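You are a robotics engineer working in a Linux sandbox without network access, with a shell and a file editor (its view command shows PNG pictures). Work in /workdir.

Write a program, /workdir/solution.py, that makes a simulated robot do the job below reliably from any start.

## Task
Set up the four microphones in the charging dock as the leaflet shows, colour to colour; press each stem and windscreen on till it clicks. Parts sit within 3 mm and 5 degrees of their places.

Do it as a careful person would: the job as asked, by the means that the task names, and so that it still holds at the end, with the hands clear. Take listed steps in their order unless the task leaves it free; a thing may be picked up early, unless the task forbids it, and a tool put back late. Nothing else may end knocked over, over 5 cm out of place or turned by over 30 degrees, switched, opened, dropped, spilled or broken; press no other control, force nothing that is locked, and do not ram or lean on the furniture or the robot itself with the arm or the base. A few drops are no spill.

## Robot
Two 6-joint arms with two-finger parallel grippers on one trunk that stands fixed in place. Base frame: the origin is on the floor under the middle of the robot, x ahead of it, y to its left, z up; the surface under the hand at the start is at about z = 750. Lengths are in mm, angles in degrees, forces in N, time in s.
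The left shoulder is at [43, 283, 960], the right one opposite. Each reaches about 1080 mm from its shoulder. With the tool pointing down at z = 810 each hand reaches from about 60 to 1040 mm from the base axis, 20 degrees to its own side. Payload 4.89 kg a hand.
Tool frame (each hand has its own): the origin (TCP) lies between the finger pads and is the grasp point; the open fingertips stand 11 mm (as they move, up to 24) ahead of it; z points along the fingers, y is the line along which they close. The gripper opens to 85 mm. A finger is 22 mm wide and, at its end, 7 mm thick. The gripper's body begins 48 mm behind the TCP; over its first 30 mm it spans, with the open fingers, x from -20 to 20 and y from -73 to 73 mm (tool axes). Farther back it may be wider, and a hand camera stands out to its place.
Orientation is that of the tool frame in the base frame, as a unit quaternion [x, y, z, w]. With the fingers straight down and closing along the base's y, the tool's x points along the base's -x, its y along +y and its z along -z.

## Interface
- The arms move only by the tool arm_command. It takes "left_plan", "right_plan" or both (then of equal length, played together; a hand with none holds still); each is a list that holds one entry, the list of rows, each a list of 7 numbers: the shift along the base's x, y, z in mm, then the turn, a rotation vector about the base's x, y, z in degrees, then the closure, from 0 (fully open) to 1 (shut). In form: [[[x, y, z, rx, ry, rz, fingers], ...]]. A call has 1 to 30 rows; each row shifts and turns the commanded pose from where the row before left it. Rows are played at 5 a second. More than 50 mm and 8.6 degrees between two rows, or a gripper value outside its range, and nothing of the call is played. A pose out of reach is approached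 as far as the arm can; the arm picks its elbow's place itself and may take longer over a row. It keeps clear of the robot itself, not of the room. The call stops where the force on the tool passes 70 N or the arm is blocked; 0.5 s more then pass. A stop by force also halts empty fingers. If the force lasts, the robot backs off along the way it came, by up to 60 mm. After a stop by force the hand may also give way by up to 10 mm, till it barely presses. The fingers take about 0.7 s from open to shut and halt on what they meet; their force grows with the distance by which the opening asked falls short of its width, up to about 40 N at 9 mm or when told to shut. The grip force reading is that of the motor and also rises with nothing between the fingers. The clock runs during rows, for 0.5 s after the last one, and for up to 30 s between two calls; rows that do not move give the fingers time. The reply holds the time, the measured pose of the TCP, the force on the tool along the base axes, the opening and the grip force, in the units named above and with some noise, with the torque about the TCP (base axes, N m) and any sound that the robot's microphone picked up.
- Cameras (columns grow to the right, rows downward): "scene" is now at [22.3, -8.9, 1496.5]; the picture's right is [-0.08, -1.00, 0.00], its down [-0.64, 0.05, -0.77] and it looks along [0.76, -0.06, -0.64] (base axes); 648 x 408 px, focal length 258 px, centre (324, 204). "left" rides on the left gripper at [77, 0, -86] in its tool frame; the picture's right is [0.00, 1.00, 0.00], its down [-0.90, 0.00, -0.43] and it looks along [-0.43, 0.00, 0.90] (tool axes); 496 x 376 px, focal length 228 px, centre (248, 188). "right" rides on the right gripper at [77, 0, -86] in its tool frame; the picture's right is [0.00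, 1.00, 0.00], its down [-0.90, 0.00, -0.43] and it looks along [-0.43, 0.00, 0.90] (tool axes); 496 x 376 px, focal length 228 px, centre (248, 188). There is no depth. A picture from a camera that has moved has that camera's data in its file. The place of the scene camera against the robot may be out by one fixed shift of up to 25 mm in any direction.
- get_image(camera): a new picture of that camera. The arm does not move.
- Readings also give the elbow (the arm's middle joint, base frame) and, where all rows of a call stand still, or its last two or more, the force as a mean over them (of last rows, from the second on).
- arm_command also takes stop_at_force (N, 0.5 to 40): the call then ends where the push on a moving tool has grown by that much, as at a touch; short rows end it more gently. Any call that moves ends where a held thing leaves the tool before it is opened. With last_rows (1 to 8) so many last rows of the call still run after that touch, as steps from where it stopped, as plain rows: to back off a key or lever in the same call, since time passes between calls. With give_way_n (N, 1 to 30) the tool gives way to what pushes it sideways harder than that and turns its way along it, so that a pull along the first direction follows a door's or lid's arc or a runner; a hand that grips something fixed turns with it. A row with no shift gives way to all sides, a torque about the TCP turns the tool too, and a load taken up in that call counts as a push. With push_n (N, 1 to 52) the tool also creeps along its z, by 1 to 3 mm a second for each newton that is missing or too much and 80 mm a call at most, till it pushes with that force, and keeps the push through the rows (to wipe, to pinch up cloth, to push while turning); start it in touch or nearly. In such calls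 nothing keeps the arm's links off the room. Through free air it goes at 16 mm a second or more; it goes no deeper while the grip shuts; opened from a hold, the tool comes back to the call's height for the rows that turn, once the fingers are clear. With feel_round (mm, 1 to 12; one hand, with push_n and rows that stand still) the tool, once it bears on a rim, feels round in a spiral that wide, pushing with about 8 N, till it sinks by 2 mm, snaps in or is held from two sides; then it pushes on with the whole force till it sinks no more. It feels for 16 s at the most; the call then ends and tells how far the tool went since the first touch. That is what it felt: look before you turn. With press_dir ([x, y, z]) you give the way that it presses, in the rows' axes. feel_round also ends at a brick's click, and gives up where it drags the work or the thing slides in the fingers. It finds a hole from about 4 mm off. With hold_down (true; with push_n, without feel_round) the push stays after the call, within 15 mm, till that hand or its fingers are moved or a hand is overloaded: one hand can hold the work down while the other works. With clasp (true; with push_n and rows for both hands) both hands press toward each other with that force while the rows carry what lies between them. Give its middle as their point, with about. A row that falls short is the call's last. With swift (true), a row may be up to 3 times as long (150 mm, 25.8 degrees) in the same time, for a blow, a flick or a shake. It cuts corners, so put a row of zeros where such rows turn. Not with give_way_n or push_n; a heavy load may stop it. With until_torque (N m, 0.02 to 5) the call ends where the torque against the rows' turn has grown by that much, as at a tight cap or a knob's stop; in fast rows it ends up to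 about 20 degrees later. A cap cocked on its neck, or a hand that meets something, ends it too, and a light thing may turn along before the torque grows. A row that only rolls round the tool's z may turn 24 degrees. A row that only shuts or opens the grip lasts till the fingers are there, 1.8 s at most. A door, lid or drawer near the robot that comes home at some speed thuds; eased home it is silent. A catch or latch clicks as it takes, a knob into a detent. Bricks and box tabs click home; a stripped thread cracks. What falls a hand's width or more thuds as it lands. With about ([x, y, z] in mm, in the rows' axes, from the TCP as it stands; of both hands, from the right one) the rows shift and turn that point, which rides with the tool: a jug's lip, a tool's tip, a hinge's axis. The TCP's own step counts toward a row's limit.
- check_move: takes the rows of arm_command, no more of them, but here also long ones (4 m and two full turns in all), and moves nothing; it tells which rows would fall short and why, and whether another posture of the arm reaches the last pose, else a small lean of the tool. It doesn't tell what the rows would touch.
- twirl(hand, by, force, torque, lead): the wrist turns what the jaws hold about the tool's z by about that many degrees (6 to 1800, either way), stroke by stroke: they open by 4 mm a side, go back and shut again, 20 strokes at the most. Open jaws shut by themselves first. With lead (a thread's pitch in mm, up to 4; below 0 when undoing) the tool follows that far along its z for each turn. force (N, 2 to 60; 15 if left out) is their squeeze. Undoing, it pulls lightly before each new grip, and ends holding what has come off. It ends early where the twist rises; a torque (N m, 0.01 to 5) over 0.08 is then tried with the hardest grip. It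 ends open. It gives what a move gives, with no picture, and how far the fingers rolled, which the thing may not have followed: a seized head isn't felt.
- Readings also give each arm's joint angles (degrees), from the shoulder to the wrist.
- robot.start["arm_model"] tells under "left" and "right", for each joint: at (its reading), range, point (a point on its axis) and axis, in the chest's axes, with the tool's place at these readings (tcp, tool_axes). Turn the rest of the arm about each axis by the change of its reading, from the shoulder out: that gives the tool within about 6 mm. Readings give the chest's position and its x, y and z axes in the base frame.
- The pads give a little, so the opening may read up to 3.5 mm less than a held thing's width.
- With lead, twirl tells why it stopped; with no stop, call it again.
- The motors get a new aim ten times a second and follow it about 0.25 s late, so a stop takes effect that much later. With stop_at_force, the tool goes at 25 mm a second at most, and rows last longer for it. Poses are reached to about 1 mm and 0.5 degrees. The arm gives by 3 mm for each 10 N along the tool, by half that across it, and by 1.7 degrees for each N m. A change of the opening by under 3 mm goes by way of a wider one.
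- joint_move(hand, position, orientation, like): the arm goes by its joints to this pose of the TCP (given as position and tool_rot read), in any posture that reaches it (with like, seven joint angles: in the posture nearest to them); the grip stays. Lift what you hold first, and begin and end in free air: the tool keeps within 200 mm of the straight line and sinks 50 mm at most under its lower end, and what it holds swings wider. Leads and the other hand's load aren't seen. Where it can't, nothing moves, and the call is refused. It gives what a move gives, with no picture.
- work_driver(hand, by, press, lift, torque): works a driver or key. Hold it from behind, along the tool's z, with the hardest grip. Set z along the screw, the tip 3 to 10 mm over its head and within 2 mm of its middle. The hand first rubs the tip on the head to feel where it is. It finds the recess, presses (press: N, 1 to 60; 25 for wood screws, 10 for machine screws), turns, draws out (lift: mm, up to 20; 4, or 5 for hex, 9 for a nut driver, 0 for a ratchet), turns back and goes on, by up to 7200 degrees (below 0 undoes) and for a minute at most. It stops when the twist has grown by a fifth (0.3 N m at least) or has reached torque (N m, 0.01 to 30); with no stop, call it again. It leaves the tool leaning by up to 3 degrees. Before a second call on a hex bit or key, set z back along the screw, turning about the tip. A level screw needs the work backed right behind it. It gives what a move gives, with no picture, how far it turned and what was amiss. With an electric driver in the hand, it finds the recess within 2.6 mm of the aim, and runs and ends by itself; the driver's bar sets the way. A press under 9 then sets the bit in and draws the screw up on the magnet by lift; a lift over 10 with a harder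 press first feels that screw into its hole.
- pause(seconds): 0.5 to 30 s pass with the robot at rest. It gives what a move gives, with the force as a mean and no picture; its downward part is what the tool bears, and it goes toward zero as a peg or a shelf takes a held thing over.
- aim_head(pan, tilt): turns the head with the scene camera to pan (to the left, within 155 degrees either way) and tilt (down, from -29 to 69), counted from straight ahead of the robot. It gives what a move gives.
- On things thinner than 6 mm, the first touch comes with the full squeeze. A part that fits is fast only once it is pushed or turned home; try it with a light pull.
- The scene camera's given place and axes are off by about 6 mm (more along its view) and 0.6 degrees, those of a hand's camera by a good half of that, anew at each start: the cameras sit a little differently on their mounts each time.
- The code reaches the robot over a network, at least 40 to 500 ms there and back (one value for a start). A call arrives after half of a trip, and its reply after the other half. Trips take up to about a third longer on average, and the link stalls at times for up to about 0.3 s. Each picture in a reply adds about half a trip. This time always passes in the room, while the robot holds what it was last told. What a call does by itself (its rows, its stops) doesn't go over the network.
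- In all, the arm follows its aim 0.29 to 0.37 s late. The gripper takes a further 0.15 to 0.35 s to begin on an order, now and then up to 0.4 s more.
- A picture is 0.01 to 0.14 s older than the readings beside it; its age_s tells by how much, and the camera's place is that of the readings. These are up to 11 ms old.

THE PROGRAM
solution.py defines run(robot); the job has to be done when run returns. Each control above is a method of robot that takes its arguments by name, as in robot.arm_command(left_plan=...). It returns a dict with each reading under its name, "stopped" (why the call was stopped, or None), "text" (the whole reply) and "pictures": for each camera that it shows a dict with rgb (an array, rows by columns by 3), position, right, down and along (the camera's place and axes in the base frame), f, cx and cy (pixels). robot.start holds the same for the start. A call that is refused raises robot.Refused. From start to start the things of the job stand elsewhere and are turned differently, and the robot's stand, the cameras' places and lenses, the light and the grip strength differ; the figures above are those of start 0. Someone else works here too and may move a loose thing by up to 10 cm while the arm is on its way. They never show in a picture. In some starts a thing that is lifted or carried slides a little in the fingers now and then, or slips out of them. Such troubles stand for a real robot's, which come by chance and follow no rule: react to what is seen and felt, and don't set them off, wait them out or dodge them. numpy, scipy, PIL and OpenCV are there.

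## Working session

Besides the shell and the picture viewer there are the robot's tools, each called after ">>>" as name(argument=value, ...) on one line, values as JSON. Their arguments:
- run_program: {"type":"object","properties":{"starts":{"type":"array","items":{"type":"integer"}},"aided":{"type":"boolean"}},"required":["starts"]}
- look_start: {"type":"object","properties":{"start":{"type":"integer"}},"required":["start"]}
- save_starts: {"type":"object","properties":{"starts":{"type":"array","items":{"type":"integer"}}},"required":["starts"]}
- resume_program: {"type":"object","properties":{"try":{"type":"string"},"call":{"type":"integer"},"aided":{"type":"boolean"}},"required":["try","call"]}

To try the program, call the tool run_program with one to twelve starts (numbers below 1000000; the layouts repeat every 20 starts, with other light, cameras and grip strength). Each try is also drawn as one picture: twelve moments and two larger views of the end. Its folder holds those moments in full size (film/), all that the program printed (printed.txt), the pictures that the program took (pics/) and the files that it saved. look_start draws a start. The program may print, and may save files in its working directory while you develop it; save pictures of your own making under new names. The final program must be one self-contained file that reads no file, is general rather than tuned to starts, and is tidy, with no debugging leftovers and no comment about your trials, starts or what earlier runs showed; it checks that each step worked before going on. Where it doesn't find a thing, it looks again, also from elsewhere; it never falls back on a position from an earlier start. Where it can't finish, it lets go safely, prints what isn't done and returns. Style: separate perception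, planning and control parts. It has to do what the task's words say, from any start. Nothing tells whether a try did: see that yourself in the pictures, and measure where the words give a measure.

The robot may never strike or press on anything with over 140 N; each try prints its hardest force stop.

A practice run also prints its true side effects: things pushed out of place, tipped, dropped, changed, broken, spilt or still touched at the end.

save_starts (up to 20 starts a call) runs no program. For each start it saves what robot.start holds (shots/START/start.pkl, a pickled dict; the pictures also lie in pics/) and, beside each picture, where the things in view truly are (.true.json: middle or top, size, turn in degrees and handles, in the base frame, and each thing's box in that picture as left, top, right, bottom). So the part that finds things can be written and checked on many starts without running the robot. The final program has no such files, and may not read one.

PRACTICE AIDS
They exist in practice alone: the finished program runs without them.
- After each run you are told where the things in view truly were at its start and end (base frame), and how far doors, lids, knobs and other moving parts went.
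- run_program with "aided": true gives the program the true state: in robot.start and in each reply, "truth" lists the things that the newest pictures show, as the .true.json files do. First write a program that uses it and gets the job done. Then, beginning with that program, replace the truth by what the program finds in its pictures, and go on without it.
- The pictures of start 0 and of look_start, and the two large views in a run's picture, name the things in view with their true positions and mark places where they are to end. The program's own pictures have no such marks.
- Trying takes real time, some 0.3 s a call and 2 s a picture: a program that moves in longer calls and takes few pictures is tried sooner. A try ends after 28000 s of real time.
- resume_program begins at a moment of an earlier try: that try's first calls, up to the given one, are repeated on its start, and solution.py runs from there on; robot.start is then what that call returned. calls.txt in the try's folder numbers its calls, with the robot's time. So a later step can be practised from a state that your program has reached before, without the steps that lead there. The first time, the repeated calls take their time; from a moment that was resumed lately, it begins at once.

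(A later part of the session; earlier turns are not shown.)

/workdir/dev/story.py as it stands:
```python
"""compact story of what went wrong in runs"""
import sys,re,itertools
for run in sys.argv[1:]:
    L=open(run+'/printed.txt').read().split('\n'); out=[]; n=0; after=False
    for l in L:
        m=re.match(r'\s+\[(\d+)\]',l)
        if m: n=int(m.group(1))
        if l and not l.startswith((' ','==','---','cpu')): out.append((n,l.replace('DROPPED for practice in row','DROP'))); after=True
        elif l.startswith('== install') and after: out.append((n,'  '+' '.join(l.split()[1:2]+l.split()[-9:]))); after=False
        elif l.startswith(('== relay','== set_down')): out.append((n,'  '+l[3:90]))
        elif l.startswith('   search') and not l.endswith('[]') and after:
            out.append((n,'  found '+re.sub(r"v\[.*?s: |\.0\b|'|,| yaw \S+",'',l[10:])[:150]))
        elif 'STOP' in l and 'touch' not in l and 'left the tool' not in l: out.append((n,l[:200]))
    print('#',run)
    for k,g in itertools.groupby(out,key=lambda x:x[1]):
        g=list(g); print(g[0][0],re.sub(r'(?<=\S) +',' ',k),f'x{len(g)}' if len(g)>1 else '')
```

```bash
cd /workdir && sed -n 1,340p src/3_planning.py
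```

```text
# ============================================================== planning
#
# The arm and what it holds are covered with balls, the room with rounded
# boxes.  A pose will do if the arm reaches it and the balls stay clear.

UPPER_ARM, FOREARM, WRIST_LINK, WRIST_TO_TCP = 425.0, 392.0, 100.0, 242.0
WRIST_OFFSET, UPPER_ARM_OFFSET, FOREARM_OFFSET = 134.0, 138.0, 7.0
REACH_RESERVE = 10.0
ROLL_LIMIT = 172.0
NEAREST = 245.0         # how near to the trunk a hand may come
ROW_SHIFT, ROW_TURN = 40.0, 7.5
WIDE_GAP = 40.0         # wider gaps are not told apart
SAG = 18.0              # room that is kept under a load, which may slide in the fingers


class Arm:
    """The kinematics of one arm, elbow up."""

    def __init__(self, hand, start):
        self.side = 1.0 if hand == "left" else -1.0
        self.foot = np.add(start["arm_model"][hand]["point"][0], start["chest position"])

    def solve(self, tools):
        """For each tool pose: the room left to the limits of the reach, and balls (middles, radii) on the links."""
        forward = tools[:, :3, 2]
        wrist = tools[:, :3, 3] - WRIST_TO_TCP * forward
        flat = wrist[:, :2] - self.foot[:2]
        span = np.maximum(np.linalg.norm(flat, axis=1), WRIST_OFFSET + 1)
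        heading = np.arctan2(flat[:, 1], flat[:, 0]) + self.side * np.arcsin(WRIST_OFFSET / span)
        ahead = np.column_stack([np.cos(heading), np.sin(heading), np.zeros(len(tools))])
        leftward = np.cross(UP, ahead)
        inward = -self.side * leftward
        link = np.cross(forward, leftward)
        bent = (np.linalg.norm(link, axis=1) > 0.4) & (forward[:, 2] < -0.2)
        link = unit(link)
        knuckle = wrist - WRIST_LINK * link
        out, up = ((knuckle - self.foot) * ahead).sum(1), knuckle[:, 2] - self.foot[2]
        chord = np.hypot(out, up)
        cosine = (chord ** 2 + UPPER_ARM ** 2 - FOREARM ** 2) / (2 * chord * UPPER_ARM)
        rise = np.arctan2(up, out) + np.arccos(cosine.clip(-1, 1))
        elbow = self.foot + UPPER_ARM * (np.cos(rise)[:, None] * ahead + np.sin(rise)[:, None] * UP)
        roll = np.degrees(np.arccos((-(tools[:, :3, 0] * link).sum(1)).clip(-1, 1)))
        limits = [UPPER_ARM + FOREARM - chord, 3 * (ROLL_LIMIT - roll), out - NEAREST,
                  wrist[:, 0] - NEAREST, tools[:, 0, 3] - NEAREST]
        spare = np.where(bent, np.min(limits, axis=0), -np.inf)
        forearm_end = knuckle + (FOREARM_OFFSET - WRIST_OFFSET) * inward
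        links = [(self.foot + UPPER_ARM_OFFSET * inward, elbow + UPPER_ARM_OFFSET * inward, 50, 12),
                 (elbow + UPPER_ARM_OFFSET * inward, elbow, 62, 4),
                 (elbow + FOREARM_OFFSET * inward, forearm_end, 48, 12),
                 (forearm_end - 35 * inward, knuckle, 56, 6),
                 (knuckle - 45 * link, wrist, 54, 5),
                 (wrist - 35 * forward, wrist + 120 * forward, 50, 9)]
        middles = np.concatenate([np.linspace(a, b, count, axis=1) for a, b, _, count in links], axis=1)
        return spare, middles, np.concatenate([np.full(count, radius) for _, _, radius, count in links])

    def coordinates(self, tool):
        """Position, yaw, pitch and roll of a tool pose; the yaw is cut where the wrist's range ends."""
        angles = Rotation.from_matrix((tool @ FINGERS_DOWN)[:3, :3]).as_euler("ZYX", degrees=True)
        flat = tool[:2, 3] - self.foot[:2]
        heading = np.degrees(np.arctan2(flat[1], flat[0])) + 9 * self.side
        angles[0] = (angles[0] - heading + 180) % 360 + heading - 180
        return np.concatenate([tool[:3, 3], angles])


def tools_at(coordinates):
    turns = Rotation.from_euler("ZYX", coordinates[:, 3:], degrees=True).as_matrix()
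    return poses_of(coordinates[:, :3], turns) @ FINGERS_DOWN


def balls_along(points, radius):
    return np.column_stack([points, np.full(len(points), radius)])


def gripper_balls(opening):
    """Rows of x, y, z, radius in the tool frame."""
    half, tip = opening / 2, fingertip(opening)
    balls = [(82, 0, -97, 23), (52, 0, -100, 14), (0, 0, -70, 24), *balls_along(disc(0, 0, -92, 39, 12), 13)]
    for side in (-1, 1):
        balls += [(x, side * (half + y), tip - 1, 1) for x in (-10, 10) for y in (1, 6)]
        balls += [(x, side * (half + 3.5), tip - back, 3.5) for x in (-7.5, 0, 7.5) for back in (3.5, 10)]
        balls += [(x, side * (half + 5.5), tip - 19, 6) for x in (-5, 5)]
        balls += [(x, side * (half + 7.5), tip - 30, 8) for x in (-4, 4)]
        balls += [(0, side * (half + 13), tip - 46, 15), (0, side * (28 + 0.7 * half), -52, 18),
                  (0, side * 26, -70, 24), (0, side * (46 + 0.25 * half), -72, 19)]
    return np.array(balls, float)


PART_BALLS = {
    "base": balls_along(box(np.linspace(-36, 36, 5), (-17, 0, 17), (8, 26)), 9),
    "battery": balls_along(box([0], (-12, 0, 12), (6, 20, 34)), 7.5),
    "stem": balls_along(box([0], [0], np.linspace(7, 170, 14)), 8),
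    "windscreen": balls_along(box([0], [0], (13, 27)), 14.5)}

# Middle, half sizes and rounding of a box round each part.
PART_BOXES = {"base": ((0, 0, 17), (44, 25, 17), 0), "battery": ((0, 0, 20), (7, 18, 20), 0),
              "stem": ((0, 0, 88.5), (0, 0, 81), 7.5), "windscreen": ((0, 0, 20), (1, 1, 7), 13)}


def obstacle(pose, middle, half, rounding=0.0):
    return pose @ pose_of(middle), np.array(half, float), rounding


def obstacle_of(part):
    return obstacle(part.pose, *PART_BOXES[part.kind])


def box_gaps(boxes, middles, radii):
    """For each ball the gap to the nearest of the boxes, up to WIDE_GAP."""
    gaps = np.full(len(middles), WIDE_GAP)
    lowest = middles[:, 2] - radii - WIDE_GAP
    for pose, half, rounding in boxes:
        near = np.flatnonzero(lowest < pose[2, 3] + np.abs(pose[2, :3]) @ half + rounding)
        over = np.abs((middles[near] - pose[:3, 3]) @ pose[:3, :3]) - half
        outside = np.sqrt((over.clip(0) ** 2).sum(1)) + over.max(1, initial=-np.inf).clip(None, 0)
        gaps[near] = np.minimum(gaps[near], outside - rounding - radii[near])
    return gaps


def part_gap(boxes, part):
    balls = PART_BALLS[part.kind]
    return box_gaps(boxes, apply(part.pose, balls[:, :3]), balls[:, 3]).min()


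class Checker:
    """Tells how clear of the obstacles one arm is, with a given opening and load."""

    def __init__(self, arm, obstacles, opening, load=None, reserve=REACH_RESERVE):
        self.arm, self.obstacles, self.reserve = arm, obstacles, reserve
        self.balls = gripper_balls(opening)
        self.sags = np.zeros(len(self.balls))
        if load is not None:
            kind, in_hand = load
            carried = balls_along(apply(in_hand, PART_BALLS[kind][:, :3]), PART_BALLS[kind][0, 3])
            self.balls = np.vstack([self.balls, carried, carried])
            self.sags = np.concatenate([self.sags, np.repeat([0, SAG], len(carried))])

    def gaps(self, tools):
        """The least gap at each tool pose; -inf where it is out of reach."""
        tools = np.asarray(tools)
        spare, links, radii = self.arm.solve(tools)
        reached = spare >= self.reserve
        result = np.full(len(tools), -np.inf)
        if reached.any():
            on_tool = apply_all(tools[reached], self.balls[:, :3]) - np.outer(self.sags, UP)
            middles = np.concatenate([links[reached], on_tool], axis=1)
            radii = np.tile(np.concatenate([radii, self.balls[:, 3]]), len(middles))
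            gaps = box_gaps(self.obstacles, middles.reshape(-1, 3), radii)
            result[reached] = gaps.reshape(len(middles), -1).min(1)
        return result


def travel(a, b):
    """The length of a move between two sets of coordinates, with turns counted in."""
    return max(np.linalg.norm(b[:3] - a[:3]), ROW_SHIFT / ROW_TURN * np.linalg.norm(b[3:] - a[3:]))


def detours(start, goal, start_axis, goal_axis):
    """Ways between two sets of coordinates, each as the list of its corners."""
    def moved(corner, shift):
        return corner + np.concatenate([shift, np.zeros(3)])

    ways = [[start, goal]]
    for level in max(start[2], goal[2]) + np.array([0, 30, 70, 120, 180]):
        rise, over, fall = (moved(corner, (level - corner[2]) * UP)
                            for corner in (start, (start + goal) / 2, goal))
        ways.append([start, rise, fall, goal])
        for shift in itertools.product((-260, -170, -100, -50, 0, 60), (-130, -60, 0, 60, 130), [0]):
            ways += [[start, rise, moved(over, shift), fall, goal], [start, moved(over, shift), goal]]
        for back in (50, 100, 180):
            leave, enter = moved(rise, (-back, 0, 0)), moved(fall, (-back, 0, 0))
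            ways += [[start, rise, leave, enter, fall, goal], [start, leave, enter, goal],
                     [start, rise, enter, goal], [start, leave, fall, goal]]
    for out, back in itertools.product((0, 60, 130), (0, 60, 130)):
        leave, enter = moved(start, -out * start_axis), moved(goal, -back * goal_axis)
        ways.append([start, leave, enter, goal])
        for shift in itertools.product((-220, -110, 0), [0], (50, 120)):
            ways.append([start, leave, moved((leave + enter) / 2, shift), enter, goal])
    return [[start] + [b for a, b in zip(way, way[1:]) if travel(a, b) > 0.01] for way in ways]


def route(checker, start, goal):
    """The tool poses, one for each row, of a short, low and roomy way; None if there is no clear one."""
    at_start, at_goal = checker.gaps([start, goal])
    if at_goal < 0:
        return None
    ends = [checker.arm.coordinates(pose) for pose in (start, goal)]
    if travel(*ends) < 1:
        return [goal]
    legs = {}

    def leg(a, b):
        key = (*a.round(1), *b.round(1))
        if key not in legs:
            points = np.linspace(a, b, int(travel(a, b) / 8) + 2)
            gaps = checker.gaps(tools_at(points))
            needed = np.full(len(points), 3.0)
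            for end, gap in zip(ends, (at_start, at_goal)):
                needed = np.minimum(needed, gap - 1 + 0.05 * np.linalg.norm(points - end, axis=1))
            if not np.isfinite(at_start):           # the start itself may lie at the end of the reach
                needed = np.where(np.linalg.norm(points - ends[0], axis=1) < 30, -np.inf, 3.0)
            toll = (14 / gaps.clip(3)) ** 3 + (points[:, 2] - max(start[2, 3], goal[2, 3])).clip(0) / 100
            cost = travel(a, b) * (1 + toll.mean()) + 25 if (gaps >= needed).all() else np.inf
            legs[key] = cost, points, gaps
        return legs[key]

    def length(corners):
        return sum(travel(a, b) + 25 for a, b in zip(corners, corners[1:]))

    best, least = None, np.inf
    for way in sorted(detours(*ends, start[:3, 2], goal[:3, 2]), key=length):
        cost = length(way)
        for a, b in zip(way, way[1:]):
            if cost < least:
                cost += leg(a, b)[0] - length([a, b])
        if cost < least:
            best, least = way, cost
    return best and schedule([leg(a, b)[1:] for a, b in zip(best, best[1:])])


def schedule(legs):
    """Rows along the legs (points, gaps): slow at corners and where there is little room."""
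    points = np.vstack([legs[0][0][:1]] + [leg_points[1:] for leg_points, _ in legs])
    speeds = [8.0]
    for _, gaps in legs:
        speeds += [*np.clip(1.5 * gaps[1:-1], 6, ROW_SHIFT), 8.0]
    tools = tools_at(points)
    turns = Rotation.from_matrix(tools[1:, :3, :3] @ tools[:-1, :3, :3].transpose(0, 2, 1)).magnitude()
    steps = np.maximum(np.linalg.norm(np.diff(points[:, :3], axis=0), axis=1),
                       ROW_SHIFT / ROW_TURN * np.degrees(turns))
    along = np.concatenate([[0], np.cumsum(steps)])
    speeds = np.sqrt((np.square(speeds) + 30 * np.abs(along[:, None] - along)).min(1))
    times = np.concatenate([[0], np.cumsum(2 * steps / (speeds[1:] + speeds[:-1]))])
    ticks = np.linspace(0, times[-1], int(times[-1]) + 2)[1:]
    return list(tools_at(np.column_stack([np.interp(ticks, times, column) for column in points.T])))


CARRIERS = {"battery": "base", "stem": "base", "windscreen": "stem"}
# The trays, as ranges of x, y and z about the row of bases or of stems that stands on each.
TRAY_BOXES = {"base": [((-150, 150), (-54, 54), (0, 20))],
              "stem": [((-145, 145), (-15, 109), (0, 20)),          # the plate,
                       ((-145, 145), (-17, 17), (20, 36)),          # the rail for the stems,
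                       ((-145, 145), (65, 109), (20, 28)),          # the block for the batteries,
                       *[((x - 5, x + 5), (36, 46), (20, 34)) for x in TRAY_PLACES]]}   # the pegs


class Scene:
    """What is known of the table: the dock, the parts, and what stands round them."""

    def __init__(self):
        self.dock, self.colours = None, ()
        self.leaflet = None     # the middle of its lower edge; z runs up its face
        self.parts, self.trays = [], []
        self.surveyed = False
        self.failed_grips = []  # tool poses of the grips that came to nothing

    @property
    def table(self):
        return TABLE_Z if self.dock is None else self.dock.pose[2, 3] - DOCK_HEIGHT

    @property
    def solids(self):
        """The things that may hide a part."""
        return self.parts + self.trays

    def altered(self, without, added=()):
        """The scene as it would be with some parts gone and others added."""
        scene = copy(self)
        scene.parts = [part for part in self.parts if part not in without] + list(added)
        return scene

    def part(self, kind, colour):
        return next((part for part in self.parts if (part.kind, part.colour) == (kind, colour)), None)

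    def done(self, kind, colour):
        part = self.part(kind, colour)
        return part is not None and part.done

    def loose(self, kind, colour):
        """The parts that would do for a seat, the nearest to the robot first; batteries have no colour."""
        parts = [part for part in self.parts if part.kind == kind and part.colour in (colour, None) and not part.done]
        return sorted(parts, key=lambda part: part.pose[0, 3])

    def missing(self):
        """Kind and colour of the parts whose place is not known."""
        wanted = [(kind, colour) for kind in ("base", "stem", "windscreen") for colour in COLOURS
                  if self.part(kind, colour) is None]
        return wanted + [("battery", None)] * (len(COLOURS) - sum(part.kind == "battery" for part in self.parts))

    def due(self, kind, colour):
        """Whether a seat is there and still empty."""
        return not self.done(kind, colour) and (kind == "base" or self.done(CARRIERS[kind], colour))

    def carrier(self, kind, colour):
        """The thing that a part goes in or on."""
        return self.dock if kind == "base" else self.part(CARRIERS[kind], colour)

    def seat(self, kind, colour):
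        """The pose in which a part belongs, on what is already there."""
        offset = {"base": (0, bay_offset(self.colours.index(colour)), -BAY_DEPTH),
                  "battery": (SLOT_X, 0, BASE_HEIGHT - SLOT_DEPTH),
                  "stem": (SOCKET_X, 0, BASE_HEIGHT - PLUG_LENGTH), "windscreen": (0, 0, COLLAR_TOP)}[kind]
        return self.carrier(kind, colour).pose @ pose_of(offset)

    def off_seat(self, part, colour):
        """How far a part is from its seat: sideways, upward and in angle."""
        seat = self.seat(part.kind, colour)
        shift = part.middle - part.at(seat).middle
        turned = tilt_of(inverse(seat) @ part.pose) if part.kind in ROUND else min(
            angle_between(seat @ pose_of(yaw=spin), part.pose) for spin in HANDLING[part.kind].spins)
        return np.linalg.norm(shift[:2]), shift[2], turned

    def seated(self, part, colour):
        sideways, upward, turned = self.off_seat(part, colour)
        return sideways < 3 and abs(upward) < 4 and turned < 5

    def record(self, part, colour):
        """Note that a part is home; only a base has play in its seat."""
        seat = self.seat(part.kind, colour)
        part.pose = raised(part.pose, seat[2, 3] - part.pose[2, 3]) if part.kind == "base" else seat
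        part.colour, part.done = colour, True

    def move_dock(self, pose):
        motion = pose @ inverse(self.dock.pose)
        for thing in [self.dock] + [part for part in self.parts if part.done]:
            thing.pose = motion @ thing.pose

    def on_table(self, points):
        """Whether a part may be at these points: near the dock and not a picture on the leaflet."""
        sheet = apply(inverse(self.leaflet), points)
        printed = (sheet[..., 0] > -12) & (np.abs(sheet[..., 1]) < 245)
        return ~printed & (np.linalg.norm(points[..., :2] - self.dock.pose[:2, 3], axis=-1) < 620)

    def room(self, points):
        """How far each point is from the table and the known things."""
        return box_gaps(self.furnishings(), points, np.zeros(len(points)))

    def levels(self, part):
        """The heights of the level surfaces on which a part may rest where it is."""
```

```bash
cd /workdir && sed -n 341,650p src/3_planning.py
```

```text
        tops = [pose[2, 3] + half[2] for pose, half, rounding in self.furnishings(without=[part])
                if rounding == 0 and tilt_of(pose) < 3
                and (np.abs(apply(inverse(pose), part.middle)[:2]) < half[:2] + 15).all()]
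        return np.array(tops + [self.table, self.table + TRAY_HEIGHT + 2 * (part.kind == "stem")])

    def may_lean(self, part):
        """Whether there is anything but the table next to a part."""
        return not self.surveyed or part_gap(self.furnishings(without=[part])[1:], part) < 8

    def place_trays(self):
        """Work out the trays from the rows of parts that stand on them."""
        for kind, boxes in TRAY_BOXES.items():
            feet = [part.pose[:2, 3] for part in self.parts if part.kind == kind and tilt_of(part.pose) < 12
                    and abs(part.pose[2, 3] - self.table - TRAY_HEIGHT) < 6]
            row = row_of(feet)
            if row is not None:
                tray = pose_of([*row[0], self.table], row[1])
                others = [part.pose[:3, 3] for part in self.parts if part.kind == "windscreen"]
                if others and np.median(apply(inverse(tray), others)[:, 1]) < 0:
                    tray = tray @ pose_of(yaw=180)
                self.trays.append(Thing("tray", None, tray, [Piece(box(*ranges), None) for ranges in boxes]))

    def furnishings(self, without=()):
        """Boxes round the table and what is known to be on it."""
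        boxes = [obstacle(pose_of(self.table * UP), (1300, 0, -50), (950, 1200, 50))]
        if self.dock is not None:
            boxes += [obstacle(self.dock.pose, (-5.5, 0, -11), (62, 148, 11)),
                      obstacle(self.leaflet, (0, 0, 150), (0, 220, 152), 8)]
        boxes += [obstacle(tray.pose, piece.middle, np.ptp(piece.corners, axis=0) / 2)
                  for tray in self.trays for piece in tray.pieces]
        return boxes + [obstacle_of(part) for part in self.parts if part not in without]

    def obstacles(self, without=()):
        """Boxes that the arms keep clear of; before the survey, all the space in which parts may stand."""
        ground = pose_of(self.table * UP)
        boxes = [obstacle(ground, (260, 0, 0), (50, 1000, 185), 15)]         # the backs of chairs
        if not self.surveyed:
            boxes.append(obstacle(ground, (900, 0, 0), (330, 1000, 205)))
        return boxes + self.furnishings(without)


def row_of(spots):
    """Middle and yaw of the row of four places on which most of the spots lie, or None."""
    best, most = None, 1.5
    for a, b in itertools.combinations(sorted(spots, key=tuple), 2):
        along = unit(b - a)
        for place in TRAY_PLACES:
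            middle = a - place * along
            row = middle + np.outer(TRAY_PLACES, along)
            misses = np.linalg.norm(row[:, None] - np.array(spots), axis=2).min(1)
            merit = (1 - (misses / 8) ** 2).clip(0).sum()
            if merit > most:
                best, most = (middle, np.degrees(np.arctan2(along[1], along[0]))), merit
    return best


@dataclass(frozen=True)
class Hold:
    """One way to pinch a part."""
    height: float       # on the part's axis, where the pads bear
    beyond: tuple       # how far the fingertips may reach past that, the best first
    width: float
    opening: float      # of the fingers on their way to the part and back
    turns: tuple = ((0, 0),)    # yaw and roll that bring the part's y onto the line of the grip
    cost: float = 0.0
    twist: float = 0.0  # by how much the fingers come down askew, and turn the part as they shut


@dataclass(frozen=True)
class Handling:
    """How one kind of part is held and put in."""
    holds: tuple        # for putting it in
    lifts: tuple        # for taking it out of an awkward place
    rests: tuple        # pitch and roll at which it may be put down, the handiest first
    spins: tuple        # turns about its axis that leave it the same
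    depth: float        # how far it goes into its seat
    clicks: bool = False


ANY_SPIN = tuple(range(-180, 180, 15))
BOTH_WAYS, FLATWISE, ENDWISE = ((0, 0), (180, 0)), ((90, 0),), ((0, 90), (0, -90))
HANDLING = {
    "base": Handling(
        holds=(Hold(25, (9, 5), 50, 62, BOTH_WAYS),),
        lifts=(Hold(22, (9, 4, -2), 50, 58, BOTH_WAYS),),
        rests=((0, 0),), spins=(0,), depth=BAY_DEPTH),
    "battery": Handling(
        holds=(Hold(34, (5.5, 2, -2.5), 36, 45), Hold(34, (5.5, 2), 14, 25, FLATWISE, 0.8),
               Hold(27, (0, -2.5), 36, 45, cost=1.0)),
        lifts=(Hold(20, (4, -1, -10), 36, 44), Hold(20, (0, -10), 14, 22, FLATWISE),
               Hold(20, (4, -1, -10), 40, 48, ENDWISE, 0.5)),
        rests=((0, 0), (90, 0), (0, 90), (180, 0)), spins=(0, 180), depth=SLOT_DEPTH),
    "stem": Handling(
        holds=(Hold(165, (10, 4, -3), 11.2, 30), Hold(100, (8, 2, -3), 7.4, 28, cost=1.0),
               Hold(70, (8, 2, -3), 7.4, 28, cost=1.5)),
        lifts=(Hold(100, (5, 2), 7.4, 22), Hold(70, (5, 2), 7.4, 22), Hold(122, (5, 2), 7.4, 22, cost=0.5),
               Hold(30, (4,), 15.4, 26, cost=1.0), Hold(165, (4,), 11.2, 22, cost=1.0)),
        rests=((90, 0),), spins=ANY_SPIN, depth=PLUG_LENGTH, clicks=True),
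    "windscreen": Handling(
        holds=(Hold(19, (11, 7, 4), 28, 40),),
        lifts=(Hold(18, (8, 3), 28, 35), Hold(8, (2,), 28, 35, cost=0.7), Hold(27, (2,), 28, 35, cost=0.7),
               Hold(20, (7, 2), 40, 47, ENDWISE, 1.0)),
        rests=((0, 0), (90, 0), (180, 0)), spins=ANY_SPIN, depth=STEM_LENGTH - COLLAR_TOP, clicks=True)}
APPROACH = 42.0         # over the grip, while the part is looked at
LIFT = 52.0             # how far a part is raised before it is carried
HOVER = 26.0            # over the rim of the seat, while the last picture is taken


@dataclass
class Grip:
    hold: Hold
    pose: np.ndarray    # of the tool, in the frame of the part
    cost: float
    short: float = 0.0  # how far over its seat the part is let go, to slide home


def grips_for(holds, leans):
    """Each hold at each of its depths and turns, and at each lean."""
    for hold, lean in itertools.product(holds, leans):
        for (rank, beyond), (yaw, roll) in itertools.product(enumerate(hold.beyond), hold.turns):
            line = pose_of((0, 0, hold.height), yaw, roll=roll)
            pose = line @ tool_pose((0, 0, 0), 0, lean) @ pose_of((0, 0, beyond - fingertip(hold.width)))
            yield lean, Grip(hold, pose, hold.cost + 0.7 * rank)


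def seating_grips(kind):
    """The grips with which a kind of part can be put in, the most natural first."""
    grips = []
    for lean, grip in grips_for(HANDLING[kind].holds, range(-60, 76, 5)):
        if kind == "battery":
            tips = apply(grip.pose, box((-11, 11), [0], [fingertip(grip.hold.width)]))
            grip.short = max(0.0, SLOT_DEPTH + 2 - tips[:, 2].min())
        grip.cost += 0.08 * abs(lean) + 0.02 * max(0, -lean) + 0.15 * grip.short
        grips.append(grip)
    return sorted(grips, key=lambda grip: grip.cost)


def lifting_grips(kind, askew=0, lean_step=15):
    """The grips with which a kind of part can be picked up, however it lies."""
    holds = [replace(hold, opening=hold.opening + 0.55 * askew, twist=twist)
             for hold in HANDLING[kind].lifts for twist in {askew, -askew}]
    return sorted((grip for _, grip in grips_for(holds, range(-180, 180, lean_step))), key=lambda grip: grip.cost)


def gripped(part, hold):
    """The pose of a part once the fingers have shut on it."""
    about = pose_of(apply(part.pose, hold.height * UP))
    return about @ pose_of(yaw=hold.twist) @ inverse(about) @ part.pose


@dataclass
class Transfer:
    """How one hand takes a part to a goal."""
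    hand: str
    grip: Grip
    pick: np.ndarray    # the tool's pose in the frame of the part
    spin: np.ndarray    # the part's pose in the frame of the goal
    merit: float


BEST_EASE = 4.5


def ease(checker, tools, height):
    """How well the arm gets down to each tool pose from this height; -inf if not at all."""
    gaps = checker.gaps(tools)
    merits = np.full(len(tools), -np.inf)
    free = np.flatnonzero(gaps >= 0.5)
    if len(free):
        column = np.concatenate([raised(tools[free], z) for z in np.linspace(0, height, 6)[1:]])
        above = checker.gaps(column).reshape(-1, len(free))
        least = np.minimum(gaps[free], above.min(0))
        spare = checker.arm.solve(column)[0].reshape(-1, len(free)).min(0)
        turned = np.abs([checker.arm.coordinates(tool)[3] for tool in tools[free]])
        merit = (0.8 * least.clip(0, 2.5) + 0.1 * least.clip(0, 5) + 0.05 * above[-1].clip(0, 20)
                 + 0.04 * spare.clip(0, 25) - 0.004 * turned - 2 * (1 + tools[free, 2, 2]))
        merits[free] = np.where(least >= 0.5, merit, -np.inf)
    return merits


def spins_of(part):
    return np.array([pose_of(yaw=spin) for spin in HANDLING[part.kind].spins])


def picks_of(scene, arms, part, grips):
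    """Hand, grip, tool pose in the frame of the part and merit of each grip that can be taken."""
    others = scene.obstacles(without=[part])
    least_room = min(part_gap(others, part), 0) - 1
    for grip, (hand, arm) in itertools.product(grips, arms.items()):
        held = part.at(gripped(part, grip.hold))
        if grip.hold.twist and part_gap(others, held) < least_room:
            continue
        poses = spins_of(part) @ grip.pose
        tools = held.pose @ poses
        merits = ease(Checker(arm, others + [obstacle_of(part)], grip.hold.opening), tools, LIFT)
        if np.isfinite(merits.max()):
            merits[Checker(arm, others, grip.hold.width).gaps(tools) < 0.5] = -np.inf
            for failed in scene.failed_grips:
                merits -= [3 * (distance(tool, failed) < 12 and angle_between(tool, failed) < 12) for tool in tools]
        if np.isfinite(merits.max()):
            yield hand, grip, poses[merits.argmax()], merits.max()


def plan_transfer(scene, arms, part, picks, goal, depth=0.0):
    """The best way to bring a part down at the goal after one of the picks (the cheapest first), or None."""
    others = scene.obstacles(without=[part])
    best = None
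    for hand, grip, pick, pick_merit in picks:
        if best is not None and 2 * BEST_EASE - grip.cost <= best.merit:
            break
        short = min(grip.short, depth)
        tools = raised(goal @ spins_of(part) @ pick, short)
        merits = ease(Checker(arms[hand], others + [obstacle_of(part.at(raised(goal, short)))], grip.hold.opening),
                      tools, max(APPROACH, depth + HOVER - short))
        merit = pick_merit + merits.max() - grip.cost
        if np.isfinite(merit) and (best is None or merit > best.merit + 0.02):
            loaded = Checker(arms[hand], others, grip.hold.width, (part.kind, inverse(pick)))
            over = raised(tools[merits.argmax()], depth + HOVER - short if depth else LIFT)
            if route(loaded, raised(gripped(part, grip.hold) @ pick, LIFT), over):
                best = Transfer(hand, grip, pick, spins_of(part)[merits.argmax()], merit)
    return best


def plan_install(scene, arms, part, seat):
    picks = picks_of(scene, arms, part, seating_grips(part.kind))
    return plan_transfer(scene, arms, part, picks, seat, HANDLING[part.kind].depth)


def resting_places(scene, part, pitch, roll):
    """Poses at one attitude on the open table in front of the dock, at the nearest two places."""
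    boxes, balls = scene.furnishings(without=[part])[1:], PART_BALLS[part.kind]
    spots = box(scene.dock.pose[0, 3] - np.array([200, 270]), (0, 90, -90, 180, -180), [0])
    places = []
    for spot, yaw in itertools.product(spots, (0, 90, -90, 180)):
        pose = pose_of(spot, yaw, pitch, roll) @ pose_of(-HEIGHTS[part.kind] / 2 * UP)
        pose = raised(pose, scene.table - lowest_point(part.at(pose)))
        if box_gaps(boxes, apply(pose, balls[:, :3]), balls[:, 3] + 20).min() >= WIDE_GAP:
            places.append(pose)
    return places[:8]


def plan_relay(scene, arms, part, seat=None):
    """A place on the table for a part, from which it can better go to a seat, and the way there; or None."""
    for askew, lean_step in ((0, 15), (0, 5), (15, 5), (30, 5)):
        picks = list(picks_of(scene, arms, part, lifting_grips(part.kind, askew, lean_step)))
        for pitch, roll in HANDLING[part.kind].rests if picks else ():
            for goal in resting_places(scene, part, pitch, roll):
                transfer = plan_transfer(scene, arms, part, picks, goal)
                if transfer is None:
                    continue
                moved = part.at(goal)
                if seat is None or pitch == 180 or plan_install(scene.altered([part], [moved]), arms, moved, seat):
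                    return goal @ transfer.spin, transfer
    return None


def in_the_way(scene, arms, part):
    """The fewest loose neighbours, two at most, that have to go before a part can be picked up."""
    def apart(other):
        return np.linalg.norm((other.middle - part.middle)[:2])

    near = sorted((other for other in scene.parts if not other.done and 0 < apart(other) < 110), key=apart)
    for size in range(3):
        for group in itertools.combinations(near[:4], size):
            if any(picks_of(scene.altered(group), arms, part, lifting_grips(part.kind))):
                return group
    return ()


def plan_step(scene, arms, parts, seat):
    """The next step toward filling a seat with one of the parts, or None.

    It is the part to move, its place on the table (None if it goes straight
    to the seat) and the transfer.
    """
    for part in parts:
        if transfer := plan_install(scene, arms, part, seat):
            return part, None, transfer
    for part in parts:
        if relay := plan_relay(scene, arms, part, seat):
            return part, *relay
    for neighbour in in_the_way(scene, arms, parts[0]):
        if relay := plan_relay(scene, arms, neighbour):
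            return neighbour, *relay
    return None


def plan_release(scene, arm, part, in_hand, opening):
    """A place on the table where the part in hand can be put down as it is held, or None."""
    checker = Checker(arm, scene.obstacles(without=[part]), opening)
    for pitch, roll in HANDLING[part.kind].rests:
        for place in resting_places(scene, part, pitch, roll):
            poses = place @ spins_of(part)
            merits = ease(checker, poses @ inverse(in_hand), LIFT)
            if np.isfinite(merits.max()):
                return poses[merits.argmax()]
    return None


def viewpoint(checker, camera, target, yaw, lean, ranges):
    """A tool pose that shows the target just above the fingers, or None."""
    sight = unit(np.array([0.0, -0.15, 1.0]))
    tools = []
    for extra, reach in itertools.product((0, 10, 20, 30), ranges):
        tool = tool_pose((0, 0, 0), yaw, lean + extra)
        tools.append(shifted(tool, target - apply(tool @ camera.mount, reach * sight)))
    return next((tool for tool, gap in zip(tools, checker.gaps(tools)) if gap > 15), None)
```

```bash
cd /workdir && cat src/4_control.py src/5_job.py
```

```text
# =============================================================== control

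ROWS_PER_CALL = 30
FULL_OPENING = 85.0
STILL = np.zeros(6)
TOUCH = 8.0             # the force that ends a move close to things


class Trouble(Exception):
    """A step did not work."""


def rows_through(tools):
    return [[*(b - a)[:3, 3], *Rotation.from_matrix(b[:3, :3] @ a[:3, :3].T).as_rotvec(degrees=True)]
            for a, b in zip(tools, tools[1:])]


class Hand:
    """One arm with its gripper and camera."""

    def __init__(self, robot, name):
        self.robot, self.name = robot, name
        self.arm = Arm(name, robot.start)
        self.aim = FULL_OPENING     # the opening that the next rows ask for
        self.load = None            # the part between the fingers
        self.in_hand = None         # its pose in the tool frame
        self.clicked = False
        self.read(robot.start)
        self.camera = Camera(robot.start["pictures"][name], self.pose)

    def read(self, reply):
        self.pose = pose_of(reply[f"{self.name}_position"])
        self.pose[:3, :3] = Rotation.from_quat(reply[f"{self.name}_tool_rot"]).as_matrix()
        self.opening = reply[f"{self.name}_grip_width"]
        self.stopped = reply.get("stopped")
        self.clicked |= "snap" in str(reply.get("heard"))
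        if self.load is not None:
            self.load.pose = self.pose @ self.in_hand
            if self.opening < 3 or "left the tool" in (self.stopped or ""):
                self.load = None
                raise Trouble("it slipped out of the fingers")

    def play(self, rows, **options):
        """Play rows of shift and turn; False if they were cut short."""
        rows = [[*map(float, row), 1 - self.aim / FULL_OPENING] for row in rows]
        for first in range(0, len(rows), ROWS_PER_CALL):
            plan = {f"{self.name}_plan": [rows[first:first + ROWS_PER_CALL]]}
            try:
                self.read(self.robot.arm_command(**plan, **options))
            except self.robot.Refused as refusal:
                raise Trouble(f"a move was refused: {refusal}") from refusal
            if self.stopped:
                return False
        return True

    def follow(self, tools, rest=2):
        """Go through the tool poses, one in each row, and make sure of the last."""
        if not self.play(rows_through([self.pose, *tools]) + [STILL] * rest) or distance(self.pose, tools[-1]) > 8:
            raise Trouble(f"the {self.name} hand was held up ({self.stopped or 'it fell short'})")

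    def glide(self, goal, force, step=5, rest=1):
        """A slow move in a straight line that ends at a touch; False if it did."""
        count = int(max(distance(self.pose, goal) / step, angle_between(self.pose, goal) / 2)) + 1
        tools = tools_at(np.linspace(*map(self.arm.coordinates, (self.pose, goal)), count + 1))
        return self.play(rows_through(tools) + [STILL] * rest, stop_at_force=force)

    def lower(self, depth, force, step=3):
        self.glide(raised(self.pose, -depth), force, step, rest=2)

    def rise(self, height):
        """Go straight up, the first part slowly."""
        heights = np.cumsum([7, 7, 7] + [15] * int(height / 15)).clip(0, max(height, 1))
        self.follow([raised(self.pose, z) for z in np.unique(heights)], rest=1)

    def settle_at(self, goal, point=(0, 0, 0)):
        """Glide to a pose, exactly for one point of the tool frame; the joints stick, so it takes tries."""
        free = self.glide(goal, TOUCH)
        for _ in range(3):
            error = apply(goal, point) - apply(self.pose, point)
            if not free or (np.linalg.norm(error[:2]) < 0.5 and abs(error[2]) < 1.5):
                break
            free = self.glide(shifted(self.pose, 0.8 * error), TOUCH)
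        return free

    def move_fingers(self, opening):
        if opening != self.aim:
            self.aim = opening
            self.play([STILL] * 3)

    def release(self, opening):
        self.load = None
        self.move_fingers(opening)

    def look(self):
        picture = self.robot.get_image(camera=self.name)["pictures"][self.name]
        view = View(picture, self.camera, self.opening)
        self.pose = view.tool
        return view


# =================================================================== job

# Yaw (toward the hand's own side) and lean of the tool for the looks at one place.
DOCK_LOOKS = ((750, (0, 0)), (850, (-25, 15)), (620, (25, 0)))     # each with how far ahead
DOCK_SIDES = (("right", -80), ("right", -260), ("left", 100), ("left", -80))
CALIBRATION_LOOKS = ((0, 0), (-80, 20), (60, -10), (0, 35), (-30, -15))
SWEEP_LOOKS = (((-75, 10), (-25, 0), (10, 35), (70, 10)),       # the first time,
               ((-95, 15), (-45, 30), (15, -10), (50, 15)),     # the second,
               ((-60, -10), (-10, 15), (40, 35), (90, 10)))     # and the third
RANGES = (320, 350, 380, 420, 470)
# Places at which to look for parts, in the frame of the dock: first the two trays.
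SITES = ((0, 240), (0, -240), (40, 0), (-220, 0), (-200, 280), (-200, -280), (170, 370), (170, -370),
         (-30, 470), (-30, -470))
RELEASE = 11.0                          # how much the fingers open to let a part go
PUSHES = (6, 13, 22)                    # the forces with which a part is pushed home, in turn
NUDGES = (0, 0, 2.5, -2.5, 5, -5)       # how far off its aim it is offered, in turn
ROUNDS, ATTEMPTS = 3, 4                 # how often each seat has its turn, and the steps in a turn


class Job:
    def __init__(self, robot):
        self.hands = {name: Hand(robot, name) for name in HANDS}
        self.arms = {name: hand.arm for name, hand in self.hands.items()}
        self.scene = Scene()
        self.swept = []         # the places that have been looked at
        self.unswept = []       # those at which a missing part is still to be looked for
        self.pressed = set()    # kind and colour of the parts that have clicked
        self.origin = None      # where the part in hand was picked up

    # ---------------------------------------------------------- getting about

    def checker(self, hand, opening=None):
        """For the hand as it is; it may use up some of the reach that the plans keep in reserve."""
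        obstacles = self.scene.obstacles(without=[hand.load])
        load = hand.load and (hand.load.kind, hand.in_hand)
        return Checker(hand.arm, obstacles, opening or hand.opening, load, REACH_RESERVE / 2)

    def go(self, hand, goal):
        way = route(self.checker(hand), hand.pose, goal)
        if way is None:
            raise Trouble(f"there is no clear way for the {hand.name} hand")
        hand.follow(way)

    def carry(self, hand, pose):
        self.go(hand, pose @ inverse(hand.in_hand))

    def park(self, hand):
        goal = tool_pose((480, hand.arm.side * 480, self.scene.table + 340))
        if distance(hand.pose, goal) > 20:
            self.go(hand, goal)

    def use(self, name):
        """One hand works at a time; the other waits at its side."""
        for hand in self.hands.values():
            if hand.name != name:
                self.park(hand)
        return self.hands[name]

    # ---------------------------------------------------------------- looking

    def look_at(self, hand, target, looks):
        """Pictures of a place from those of the directions that the hand can get to."""
        views = []
        for yaw, lean in looks:
            tool = viewpoint(self.checker(hand, FULL_OPENING), hand.camera, target, yaw * hand.arm.side, lean, RANGES)
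            way = None if tool is None else route(self.checker(hand), hand.pose, tool)
            if way is not None:
                with suppress(Trouble):
                    hand.follow(way)
                    hand.move_fingers(FULL_OPENING)
                    views.append(hand.look())
        return views

    def locate_dock(self):
        scene = self.scene
        for (x, look), (name, y) in itertools.product(DOCK_LOOKS, DOCK_SIDES):
            for view in self.look_at(self.use(name), np.array([x, y, TABLE_Z]), [look]):
                found = find_dock(view)
                if found:
                    scene.dock, scene.colours = found
                    scene.leaflet = find_leaflet([view], scene.dock)
                    return
        raise Trouble("the dock was not found")

    def calibrate(self, hand):
        """Find the true mount of a hand's camera, and with it the dock; return the pictures."""
        dock, views = self.scene.dock, []
        for aside in (40, 0):
            views += self.look_at(hand, apply(dock.pose, (-30, aside * hand.arm.side, 0)), CALIBRATION_LOOKS)
            if len(views) >= 4:
                result = fit(dock, views, (), (30, 30, 15, 0.05, 0.05, 10), (12, *WIDE), calibrate=True)
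                if result.good():
                    dock.pose = result.pose
                    return views
        raise Trouble(f"the {hand.name} camera could not be calibrated on the dock")

    def sweep(self, target):
        """Look at a place from several sides, other ones than the last time, and bring the scene up to date."""
        scene = self.scene
        target = np.array([*target[:2], scene.table + 30])
        repeats = sum(np.linalg.norm(target - earlier) < 100 for earlier in self.swept)
        self.swept.append(target)
        hand = self.use("left" if target[1] > 0 else "right")
        views = self.look_at(hand, target, SWEEP_LOOKS[repeats % len(SWEEP_LOOKS)])
        if len(views) >= 2:
            review(scene, views, target)
            discover(scene, views, target)
            for kind, colour in itertools.product(KINDS, COLOURS):
                if scene.due(kind, colour) and (not HANDLING[kind].clicks or (kind, colour) in self.pressed):
                    for part in scene.loose(kind, colour):
                        if scene.seated(part, colour):
                            scene.record(part, colour)

    def sites(self):
        return [apply(self.scene.dock.pose, (*site, 0)) for site in SITES]

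    def survey(self):
        scene = self.scene
        self.locate_dock()
        views = self.calibrate(self.use("right")) + self.calibrate(self.use("left"))
        scene.leaflet = find_leaflet(views, scene.dock)
        for site in self.sites()[:2] * 2 + self.sites()[2:]:
            if scene.missing():
                self.sweep(site)
        scene.place_trays()
        scene.surveyed = True

    # --------------------------------------------------------------- handling

    def grip(self, hand, part, transfer):
        """Look at a part from close by, and shut the fingers on it."""
        hold = transfer.grip.hold
        hand.move_fingers(hold.opening)
        self.go(hand, raised(gripped(part, hold) @ transfer.pick, APPROACH))
        result = find_again(part, hand.look(), self.scene)
        if not result.good(0.55):
            raise Trouble("it is no longer where it was")
        part.pose = result.pose
        goal = gripped(part, hold) @ transfer.pick
        self.scene.failed_grips.append(goal)        # till it has worked
        if self.checker(hand).gaps([goal])[0] < -1.5:
            raise Trouble("it has shifted, and there is no room for the fingers")
        if hand.settle_at(raised(goal, 22)):
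            hand.lower(hand.pose[2, 3] - goal[2, 3], TOUCH, step=5)
        in_hand = inverse(hand.pose) @ gripped(part, hold)
        if distance(hand.pose, goal) <= 4:
            hand.move_fingers(0)
        if hand.aim > 0 or not -4.5 < hand.opening - hold.width < 4.5 + 0.2 * abs(hold.twist):
            hand.move_fingers(max(hold.opening, hand.opening + 6 * (hand.aim == 0)))
            raise Trouble("the fingers did not get hold of it")
        self.scene.failed_grips.pop()
        hand.load, hand.in_hand, self.origin = part, in_hand, part.pose

    def hover(self, hand, pose):
        """Bring the part in hand to a pose, see how it sits in the fingers, and return that picture."""
        part = hand.load
        for _ in range(3):
            self.carry(hand, pose)
            view = hand.look()
            expected = view.tool @ hand.in_hand
            result = find_held(part.at(expected), view, self.scene.solids)
            if result is None:
                raise Trouble("it cannot be made out between the fingers")
            part.pose, hand.in_hand = result.pose, inverse(view.tool) @ result.pose
            if distance(result.pose, expected) < 4 and angle_between(result.pose, expected) < 2.5:
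                break
        return view

    def offer(self, hand, pose, nudge):
        """Hold the part at a pose, nudged along the line in which the camera judges worst."""
        tool = pose @ inverse(hand.in_hand)
        along = unit(np.cross(tool[:3, 1], UP))
        return hand.settle_at(shifted(tool, nudge * along), hand.in_hand[:3, 3])

    def line_up(self, hand, colour, spin, nudge):
        """Hold the part just over its seat, judged by a picture that shows them both."""
        scene, kind = self.scene, hand.load.kind
        depth, carrier = HANDLING[kind].depth, scene.carrier(kind, colour)
        view = self.hover(hand, raised(scene.seat(kind, colour) @ spin, depth + HOVER))
        result = fit(carrier, [view], scene.parts, (2, 2, 0.2, 0.1, 0.1, 2 if carrier.kind == "base" else 0.1))
        if not result.good(0.45):
            raise Trouble(f"the {carrier} is no longer where it was")
        carrier.pose = result.pose
        return self.offer(hand, raised(scene.seat(kind, colour) @ spin, depth + 3), nudge)

    def push_home(self, hand, colour, short):
        """Lower the part into its seat, and press it till it clicks if it is made to; True if it is in."""
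        part = hand.load
        how, level = HANDLING[part.kind], self.scene.seat(part.kind, colour)[2, 3]
        hand.clicked = False
        for force in PUSHES:
            hand.lower(part.pose[2, 3] - level - (short or -2 - 0.4 * force), force, step=3 if force < 10 else 2)
            gap = part.pose[2, 3] - level - short
            if hand.clicked or (gap < 3.5 and (not how.clicks or force == PUSHES[-1])):
                self.pressed.add((part.kind, colour))
                return True
            if force > PUSHES[0] and gap + short > how.depth - 5:
                break       # it bears on the rim
        return False

    def let_go(self, hand):
        hand.release(hand.opening + RELEASE)
        hand.rise(APPROACH)

    def set_down(self, hand, pose):
        """Stand the part in hand at a pose on the table or on its tray."""
        part = hand.load
        for nudge in NUDGES:
            self.hover(hand, raised(pose, LIFT))
            if self.offer(hand, raised(pose, 20), nudge):
                hand.lower(20 + 5, force=5)
            if part.pose[2, 3] - pose[2, 3] < 6:
                return self.let_go(hand)
            hand.rise(pose[2, 3] + LIFT - part.pose[2, 3])
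        raise Trouble("it could not be put down where it should stand")

    def install(self, part, colour, transfer):
        scene, how = self.scene, HANDLING[part.kind]
        hand = self.use(transfer.hand)
        sideways, upward, turned = scene.off_seat(part, colour)
        stuck_in = how.clicks and sideways < 4 and upward < how.depth - 5 and turned < 8
        self.grip(hand, part, transfer)
        if not (stuck_in and self.push_home(hand, colour, 0)):
            hand.rise(LIFT)
            for nudge in NUDGES:
                if self.line_up(hand, colour, transfer.spin, nudge):
                    if self.push_home(hand, colour, transfer.grip.short):
                        break
                hand.rise(scene.seat(part.kind, colour)[2, 3] + how.depth + HOVER - part.pose[2, 3])
            else:
                scene.failed_grips.append(self.origin @ transfer.pick)
                raise Trouble("it would not go in")
        self.let_go(hand)
        part.pose = scene.seat(part.kind, colour) @ transfer.spin
        result = fit(part, [hand.look()], scene.parts, STEADY)
        if not (result.good(0.55) and distance(result.pose, part.pose) < 5):
            raise Trouble("it does not seem to sit right")
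        part.pose = result.pose
        scene.record(part, colour)

    def relay(self, part, goal, transfer):
        """Stand a part on the table, to take it anew from there."""
        hand = self.use(transfer.hand)
        self.grip(hand, part, transfer)
        hand.rise(LIFT)
        self.set_down(hand, goal)
        self.sweep(part.middle)

    def free(self, hand):
        """Put what a hand holds back where it stood, or else on the open table; get clear of the things."""
        if hand.load is not None and tilt_of(self.origin) < 12:
            with suppress(Trouble):
                self.set_down(hand, self.origin)
        if hand.load is not None:
            place = plan_release(self.scene, hand.arm, hand.load, hand.in_hand, hand.opening + RELEASE)
            with suppress(Trouble):
                self.carry(hand, raised(self.origin if place is None else place, LIFT))
        if hand.load is not None:
            with suppress(Trouble):
                hand.lower(lowest_point(hand.load) - self.scene.table + 20, force=5, step=5)
            self.let_go(hand)
        if self.checker(hand).gaps([hand.pose])[0] < 8:
            hand.rise(APPROACH)

    def recover(self, part):
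        """After a step with a part has failed, find out how things stand."""
        for hand in self.hands.values():
            self.free(hand)
        self.scene.parts.remove(part)
        sites = sorted(self.sites(), key=lambda site: np.linalg.norm(site - part.middle))
        self.unswept = [*sites[:3], *disc(*part.middle, 80, 3), *sites[3:], *sites[:4] * 2]
        self.sweep(part.middle)
        self.sweep(self.scene.dock.pose[:3, 3])

    # ------------------------------------------------------------ the whole job

    def attempt(self, kind, colour):
        """Take one step toward filling a seat; it is trouble only if there is none to take."""
        scene = self.scene
        while self.unswept and scene.due(kind, colour) and not scene.loose(kind, colour):
            self.sweep(self.unswept.pop(0))
        if not scene.due(kind, colour):
            return
        parts = scene.loose(kind, colour)
        if not parts:
            raise Trouble("it was not found")
        step = plan_step(scene, self.arms, parts, scene.seat(kind, colour))
        if step is None:
            self.recover(parts[0])
            raise Trouble("there is no room to grip it")
        part, place, transfer = step
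        try:
            if place is None:
                self.install(part, colour, transfer)
            else:
                self.relay(part, place, transfer)
        except Trouble as trouble:
            print(f"{part}: {trouble}")
            self.recover(part)

    def assemble(self):
        """The leaflet's steps in their order; in each, the bays farthest from the stems come first."""
        self.unswept = self.sites()
        for kind in KINDS:
            for colour in self.scene.colours[::-1] * ROUNDS:
                try:
                    for _ in range(ATTEMPTS):
                        self.attempt(kind, colour)
                except Trouble as trouble:
                    print(f"{colour} {kind}: {trouble}")

    def finish(self):
        for hand in self.hands.values():
            try:
                self.free(hand)
                self.park(hand)
            except Trouble as trouble:
                print(trouble)
        undone = [f"{colour} {kind}" for kind in KINDS for colour in COLOURS if not self.scene.done(kind, colour)]
        print("Not done: " + ", ".join(undone) if undone else "All four microphones are set up.")


def run(robot):
    job = Job(robot)
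    try:
        job.survey()
        job.assemble()
        job.sweep(job.scene.dock.pose[:3, 3])
        job.assemble()
    except Exception as error:      # whatever went wrong, the hands are still to let go and get clear
        print(f"Stopped: {error!r}")
    job.finish()
```

```bash
cd /workdir && python3 dev/story.py runs/023_start66 | head -220
```

```text
# runs/023_start66
68 green base: DROP 3 of 17 
77   found base green [[ 929.7 -213. 750.4] y97 t0 truth [929 -212 767] tilt 0 err [ 0.7 -1. 0.4]] 
85   install right h25 w50 lean 0 short 0.0 tw0.0 m8.5 
111 blue base: DROP 11 of 18 
120   found base blue [[702.2 -52.1 762.4] y35 t18 truth [697 -54 779] tilt 18 err [ 0.9 -1. -0.4]] 
128   install left h25 w50 lean 0 short 0.0 tw0.0 m8.8 
180 battery: DROP 7 of 21 
190   found battery None [[615.5 146. 751. ] y-0 t0 truth [615 146 770] tilt 0 err [ 0.5 -0. 1. ]] 
200   install right h34 w36 lean 0 short 0.0 tw0.0 m8.8 
229 battery: DROP 15 of 24 
238   found battery None [[716.2 41.3 757.2] y45 t90 truth [700 30 757] tilt 90 err [ 0.1 -0.6 0.1]] 
246   install right h34 w36 lean -50 short 0.8 tw0.0 m0.7 
278 battery: DROP 15 of 18 
296   install left h34 w36 lean -5 short 0.4 tw0.0 m7.6 
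332 battery: it would not go in 
332   set_down left [932. 213. 771.] 
345   found battery None [[931.3 212.8 770.7] y6 t0 truth [930 213 790] tilt 0 err [ 1.3 -0.2 0.7]] 
354   install left h34 w14 lean 0 short 0.0 tw0.0 m6.9 
366 battery: DROP 3 of 32 
375   found battery None [[832.4 394.6 757.9] y107 t90 truth [828 375 757] tilt 90 err [ 1.5 -0.2 0.9]] 
384   install left h34 w36 lean -50 short 0.8 tw0.0 m1.3 
419 yellow stem: DROP 10 of 13 
428   found stem yellow [[ 792.6 -142.7 819.8] y74 t105 truth [796 -228 797] tilt 105 err [ 1. -0.2 0.2]] 
436   install right h100 w7.4 lean -35 short 0.0 tw0.0 m2.5 
482 blue stem: DROP 1 of 10 
489   found stem blue [[935. 67.7 758.3] y176 t90 truth [929 -21 755] tilt 93 err [-0. 0.4 3.2]] 
499   install right h165 w11.2 lean -55 short 0.0 tw0.0 m0.7 
507 blue stem: the fingers did not get hold of it 
515   found stem blue [[933.5 67.3 758.2] y-3 t90 truth [929 -21 755] tilt 93 err [-0. -0.1 3.2]] 
523   install right h165 w11.2 lean -50 short 0.0 tw0.0 m0.8 
531 blue stem: the fingers did not get hold of it 
539   found stem blue [[924. 69.2 758.1] y-179 t90 truth [926 -19 755] tilt 93 err [-0.1 -0.3 3. ]] 
547   install right h165 w11.2 lean 50 short 0.0 tw0.0 m-1.1 
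557 blue stem: the fingers did not get hold of it 
562   found stem blue [[924.6 68.9 758.2] y-180 t90 truth [926 -19 755] tilt 93 err [-0.9 -0.6 3.2]] 
570   install left h165 w11.2 lean 0 short 0.0 tw0.0 m9.0 
584 red stem: DROP 2 of 6 
593   found stem red [[792.4 65.6 753.1] y90 t31 truth [794 111 828] tilt 31 err [ 0.4 -0.1 1. ]] 
602   install left h165 w11.2 lean 0 short 0.0 tw0.0 m8.4 
623 blue stem: it has shifted, and there is no room for the fingers 
631   found stem blue [[924.4 69.3 758.1] y-179 t90 truth [926 -19 755] tilt 93 err [-0.4 -0.2 3. ]] 
639   install right h165 w11.2 lean 40 short 0.0 tw0.0 m-0.4 
643 blue stem: it is no longer where it was 
651   found stem blue [[924.2 69.2 758.1] y-179 t90 truth [926 -19 755] tilt 93 err [-0.1 -0.3 3.1]] 
659   relay blue stem [606. -88. 758.] left h70 w7.4 lean 80 short 0.0 tw-15 m4.7 
669 blue stem: it slipped out of the fingers 
676   found stem blue [[929.9 68.5 758.4] y-3 t90 truth [925 -19 756] tilt 93 err [ 0.5 -0.9 2.4]] 
684   install right h165 w11.2 lean 40 short 0.0 tw0.0 m0.5 
695 blue stem: the fingers did not get hold of it 
702   found stem blue [[936.5 71.1 758.1] y-2 t90 truth [927 -17 756] tilt 93 err [-0.1 0.1 2.1]] 
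710   install right h165 w11.2 lean -40 short 0.0 tw0.0 m1.7 
719 blue stem: the fingers did not get hold of it 
727   found stem blue [[911.1 75.2 758.1] y-175 t90 truth [919 -12 756] tilt 93 err [ 0.2 -0.9 2.1]] 
735   relay blue stem [606. -88. 758.] left h70 w7.4 lean -70 short 0.0 tw15 m5.6 
747   set_down left [606. -88. 758.] 
767   install left h165 w11.2 lean -35 short 0.0 tw0.0 m3.0 
779 blue stem: it cannot be made out between the fingers 
790   found stem blue [[796.6 -19.1 790.7] y-136 t102 truth [880 1 772] tilt 101 err [ 0.8 -0.2 0.4]] 
798   relay blue stem [606. -88. 758.] left h100 w7.4 lean 75 short 0.0 tw0 m6.6 
807   set_down left [606. -88. 758.] 
824   install right h19 w28 lean 0 short 0.0 tw0.0 m8.7 
899 blue stem: the fingers did not get hold of it 
908   found stem blue [[608.6 -96.3 758.7] y-178 t90 truth [605 -7 758] tilt 90 err [ 1.3 -0.8 0.7]] 
917   install left h165 w11.2 lean -50 short 0.0 tw0.0 m1.8 
929 blue stem: the fingers did not get hold of it 
938   found stem blue [[ 612.3 -103.8 757.7] y179 t90 truth [613 -15 758] tilt 90 err [ 1.1 -0.3 -0.4]] 
946   install left h165 w11.2 lean -60 short 0.0 tw0.0 m0.9 
956 blue stem: the fingers did not get hold of it 
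965   found stem blue [[ 609.7 -112.5 758. ] y175 t90 truth [617 -24 758] tilt 90 err [ 0.6 -0.4 -0.1]] 
973   install left h165 w11.2 lean -60 short 0.0 tw0.0 m0.9 
983 blue stem: it slipped out of the fingers 
992   found stem blue [[ 616.3 -123.5 757.7] y179 t90 truth [618 -34 758] tilt 90 err [ 0.4 -1.1 -0.3]] 
1000   install left h165 w11.2 lean -55 short 0.0 tw0.0 m1.2 
1032 blue windscreen: DROP 10 of 16 
1041   found windscreen blue [[948.8 36.1 764.4] y-166 t90 truth [943 56 764] tilt 89 err [ 0.9 -0.5 0.4]] 
1049   install left h19 w28 lean -55 short 0.0 tw0.0 m1.0 
1066 All four microphones are set up. 
1066 - 
```

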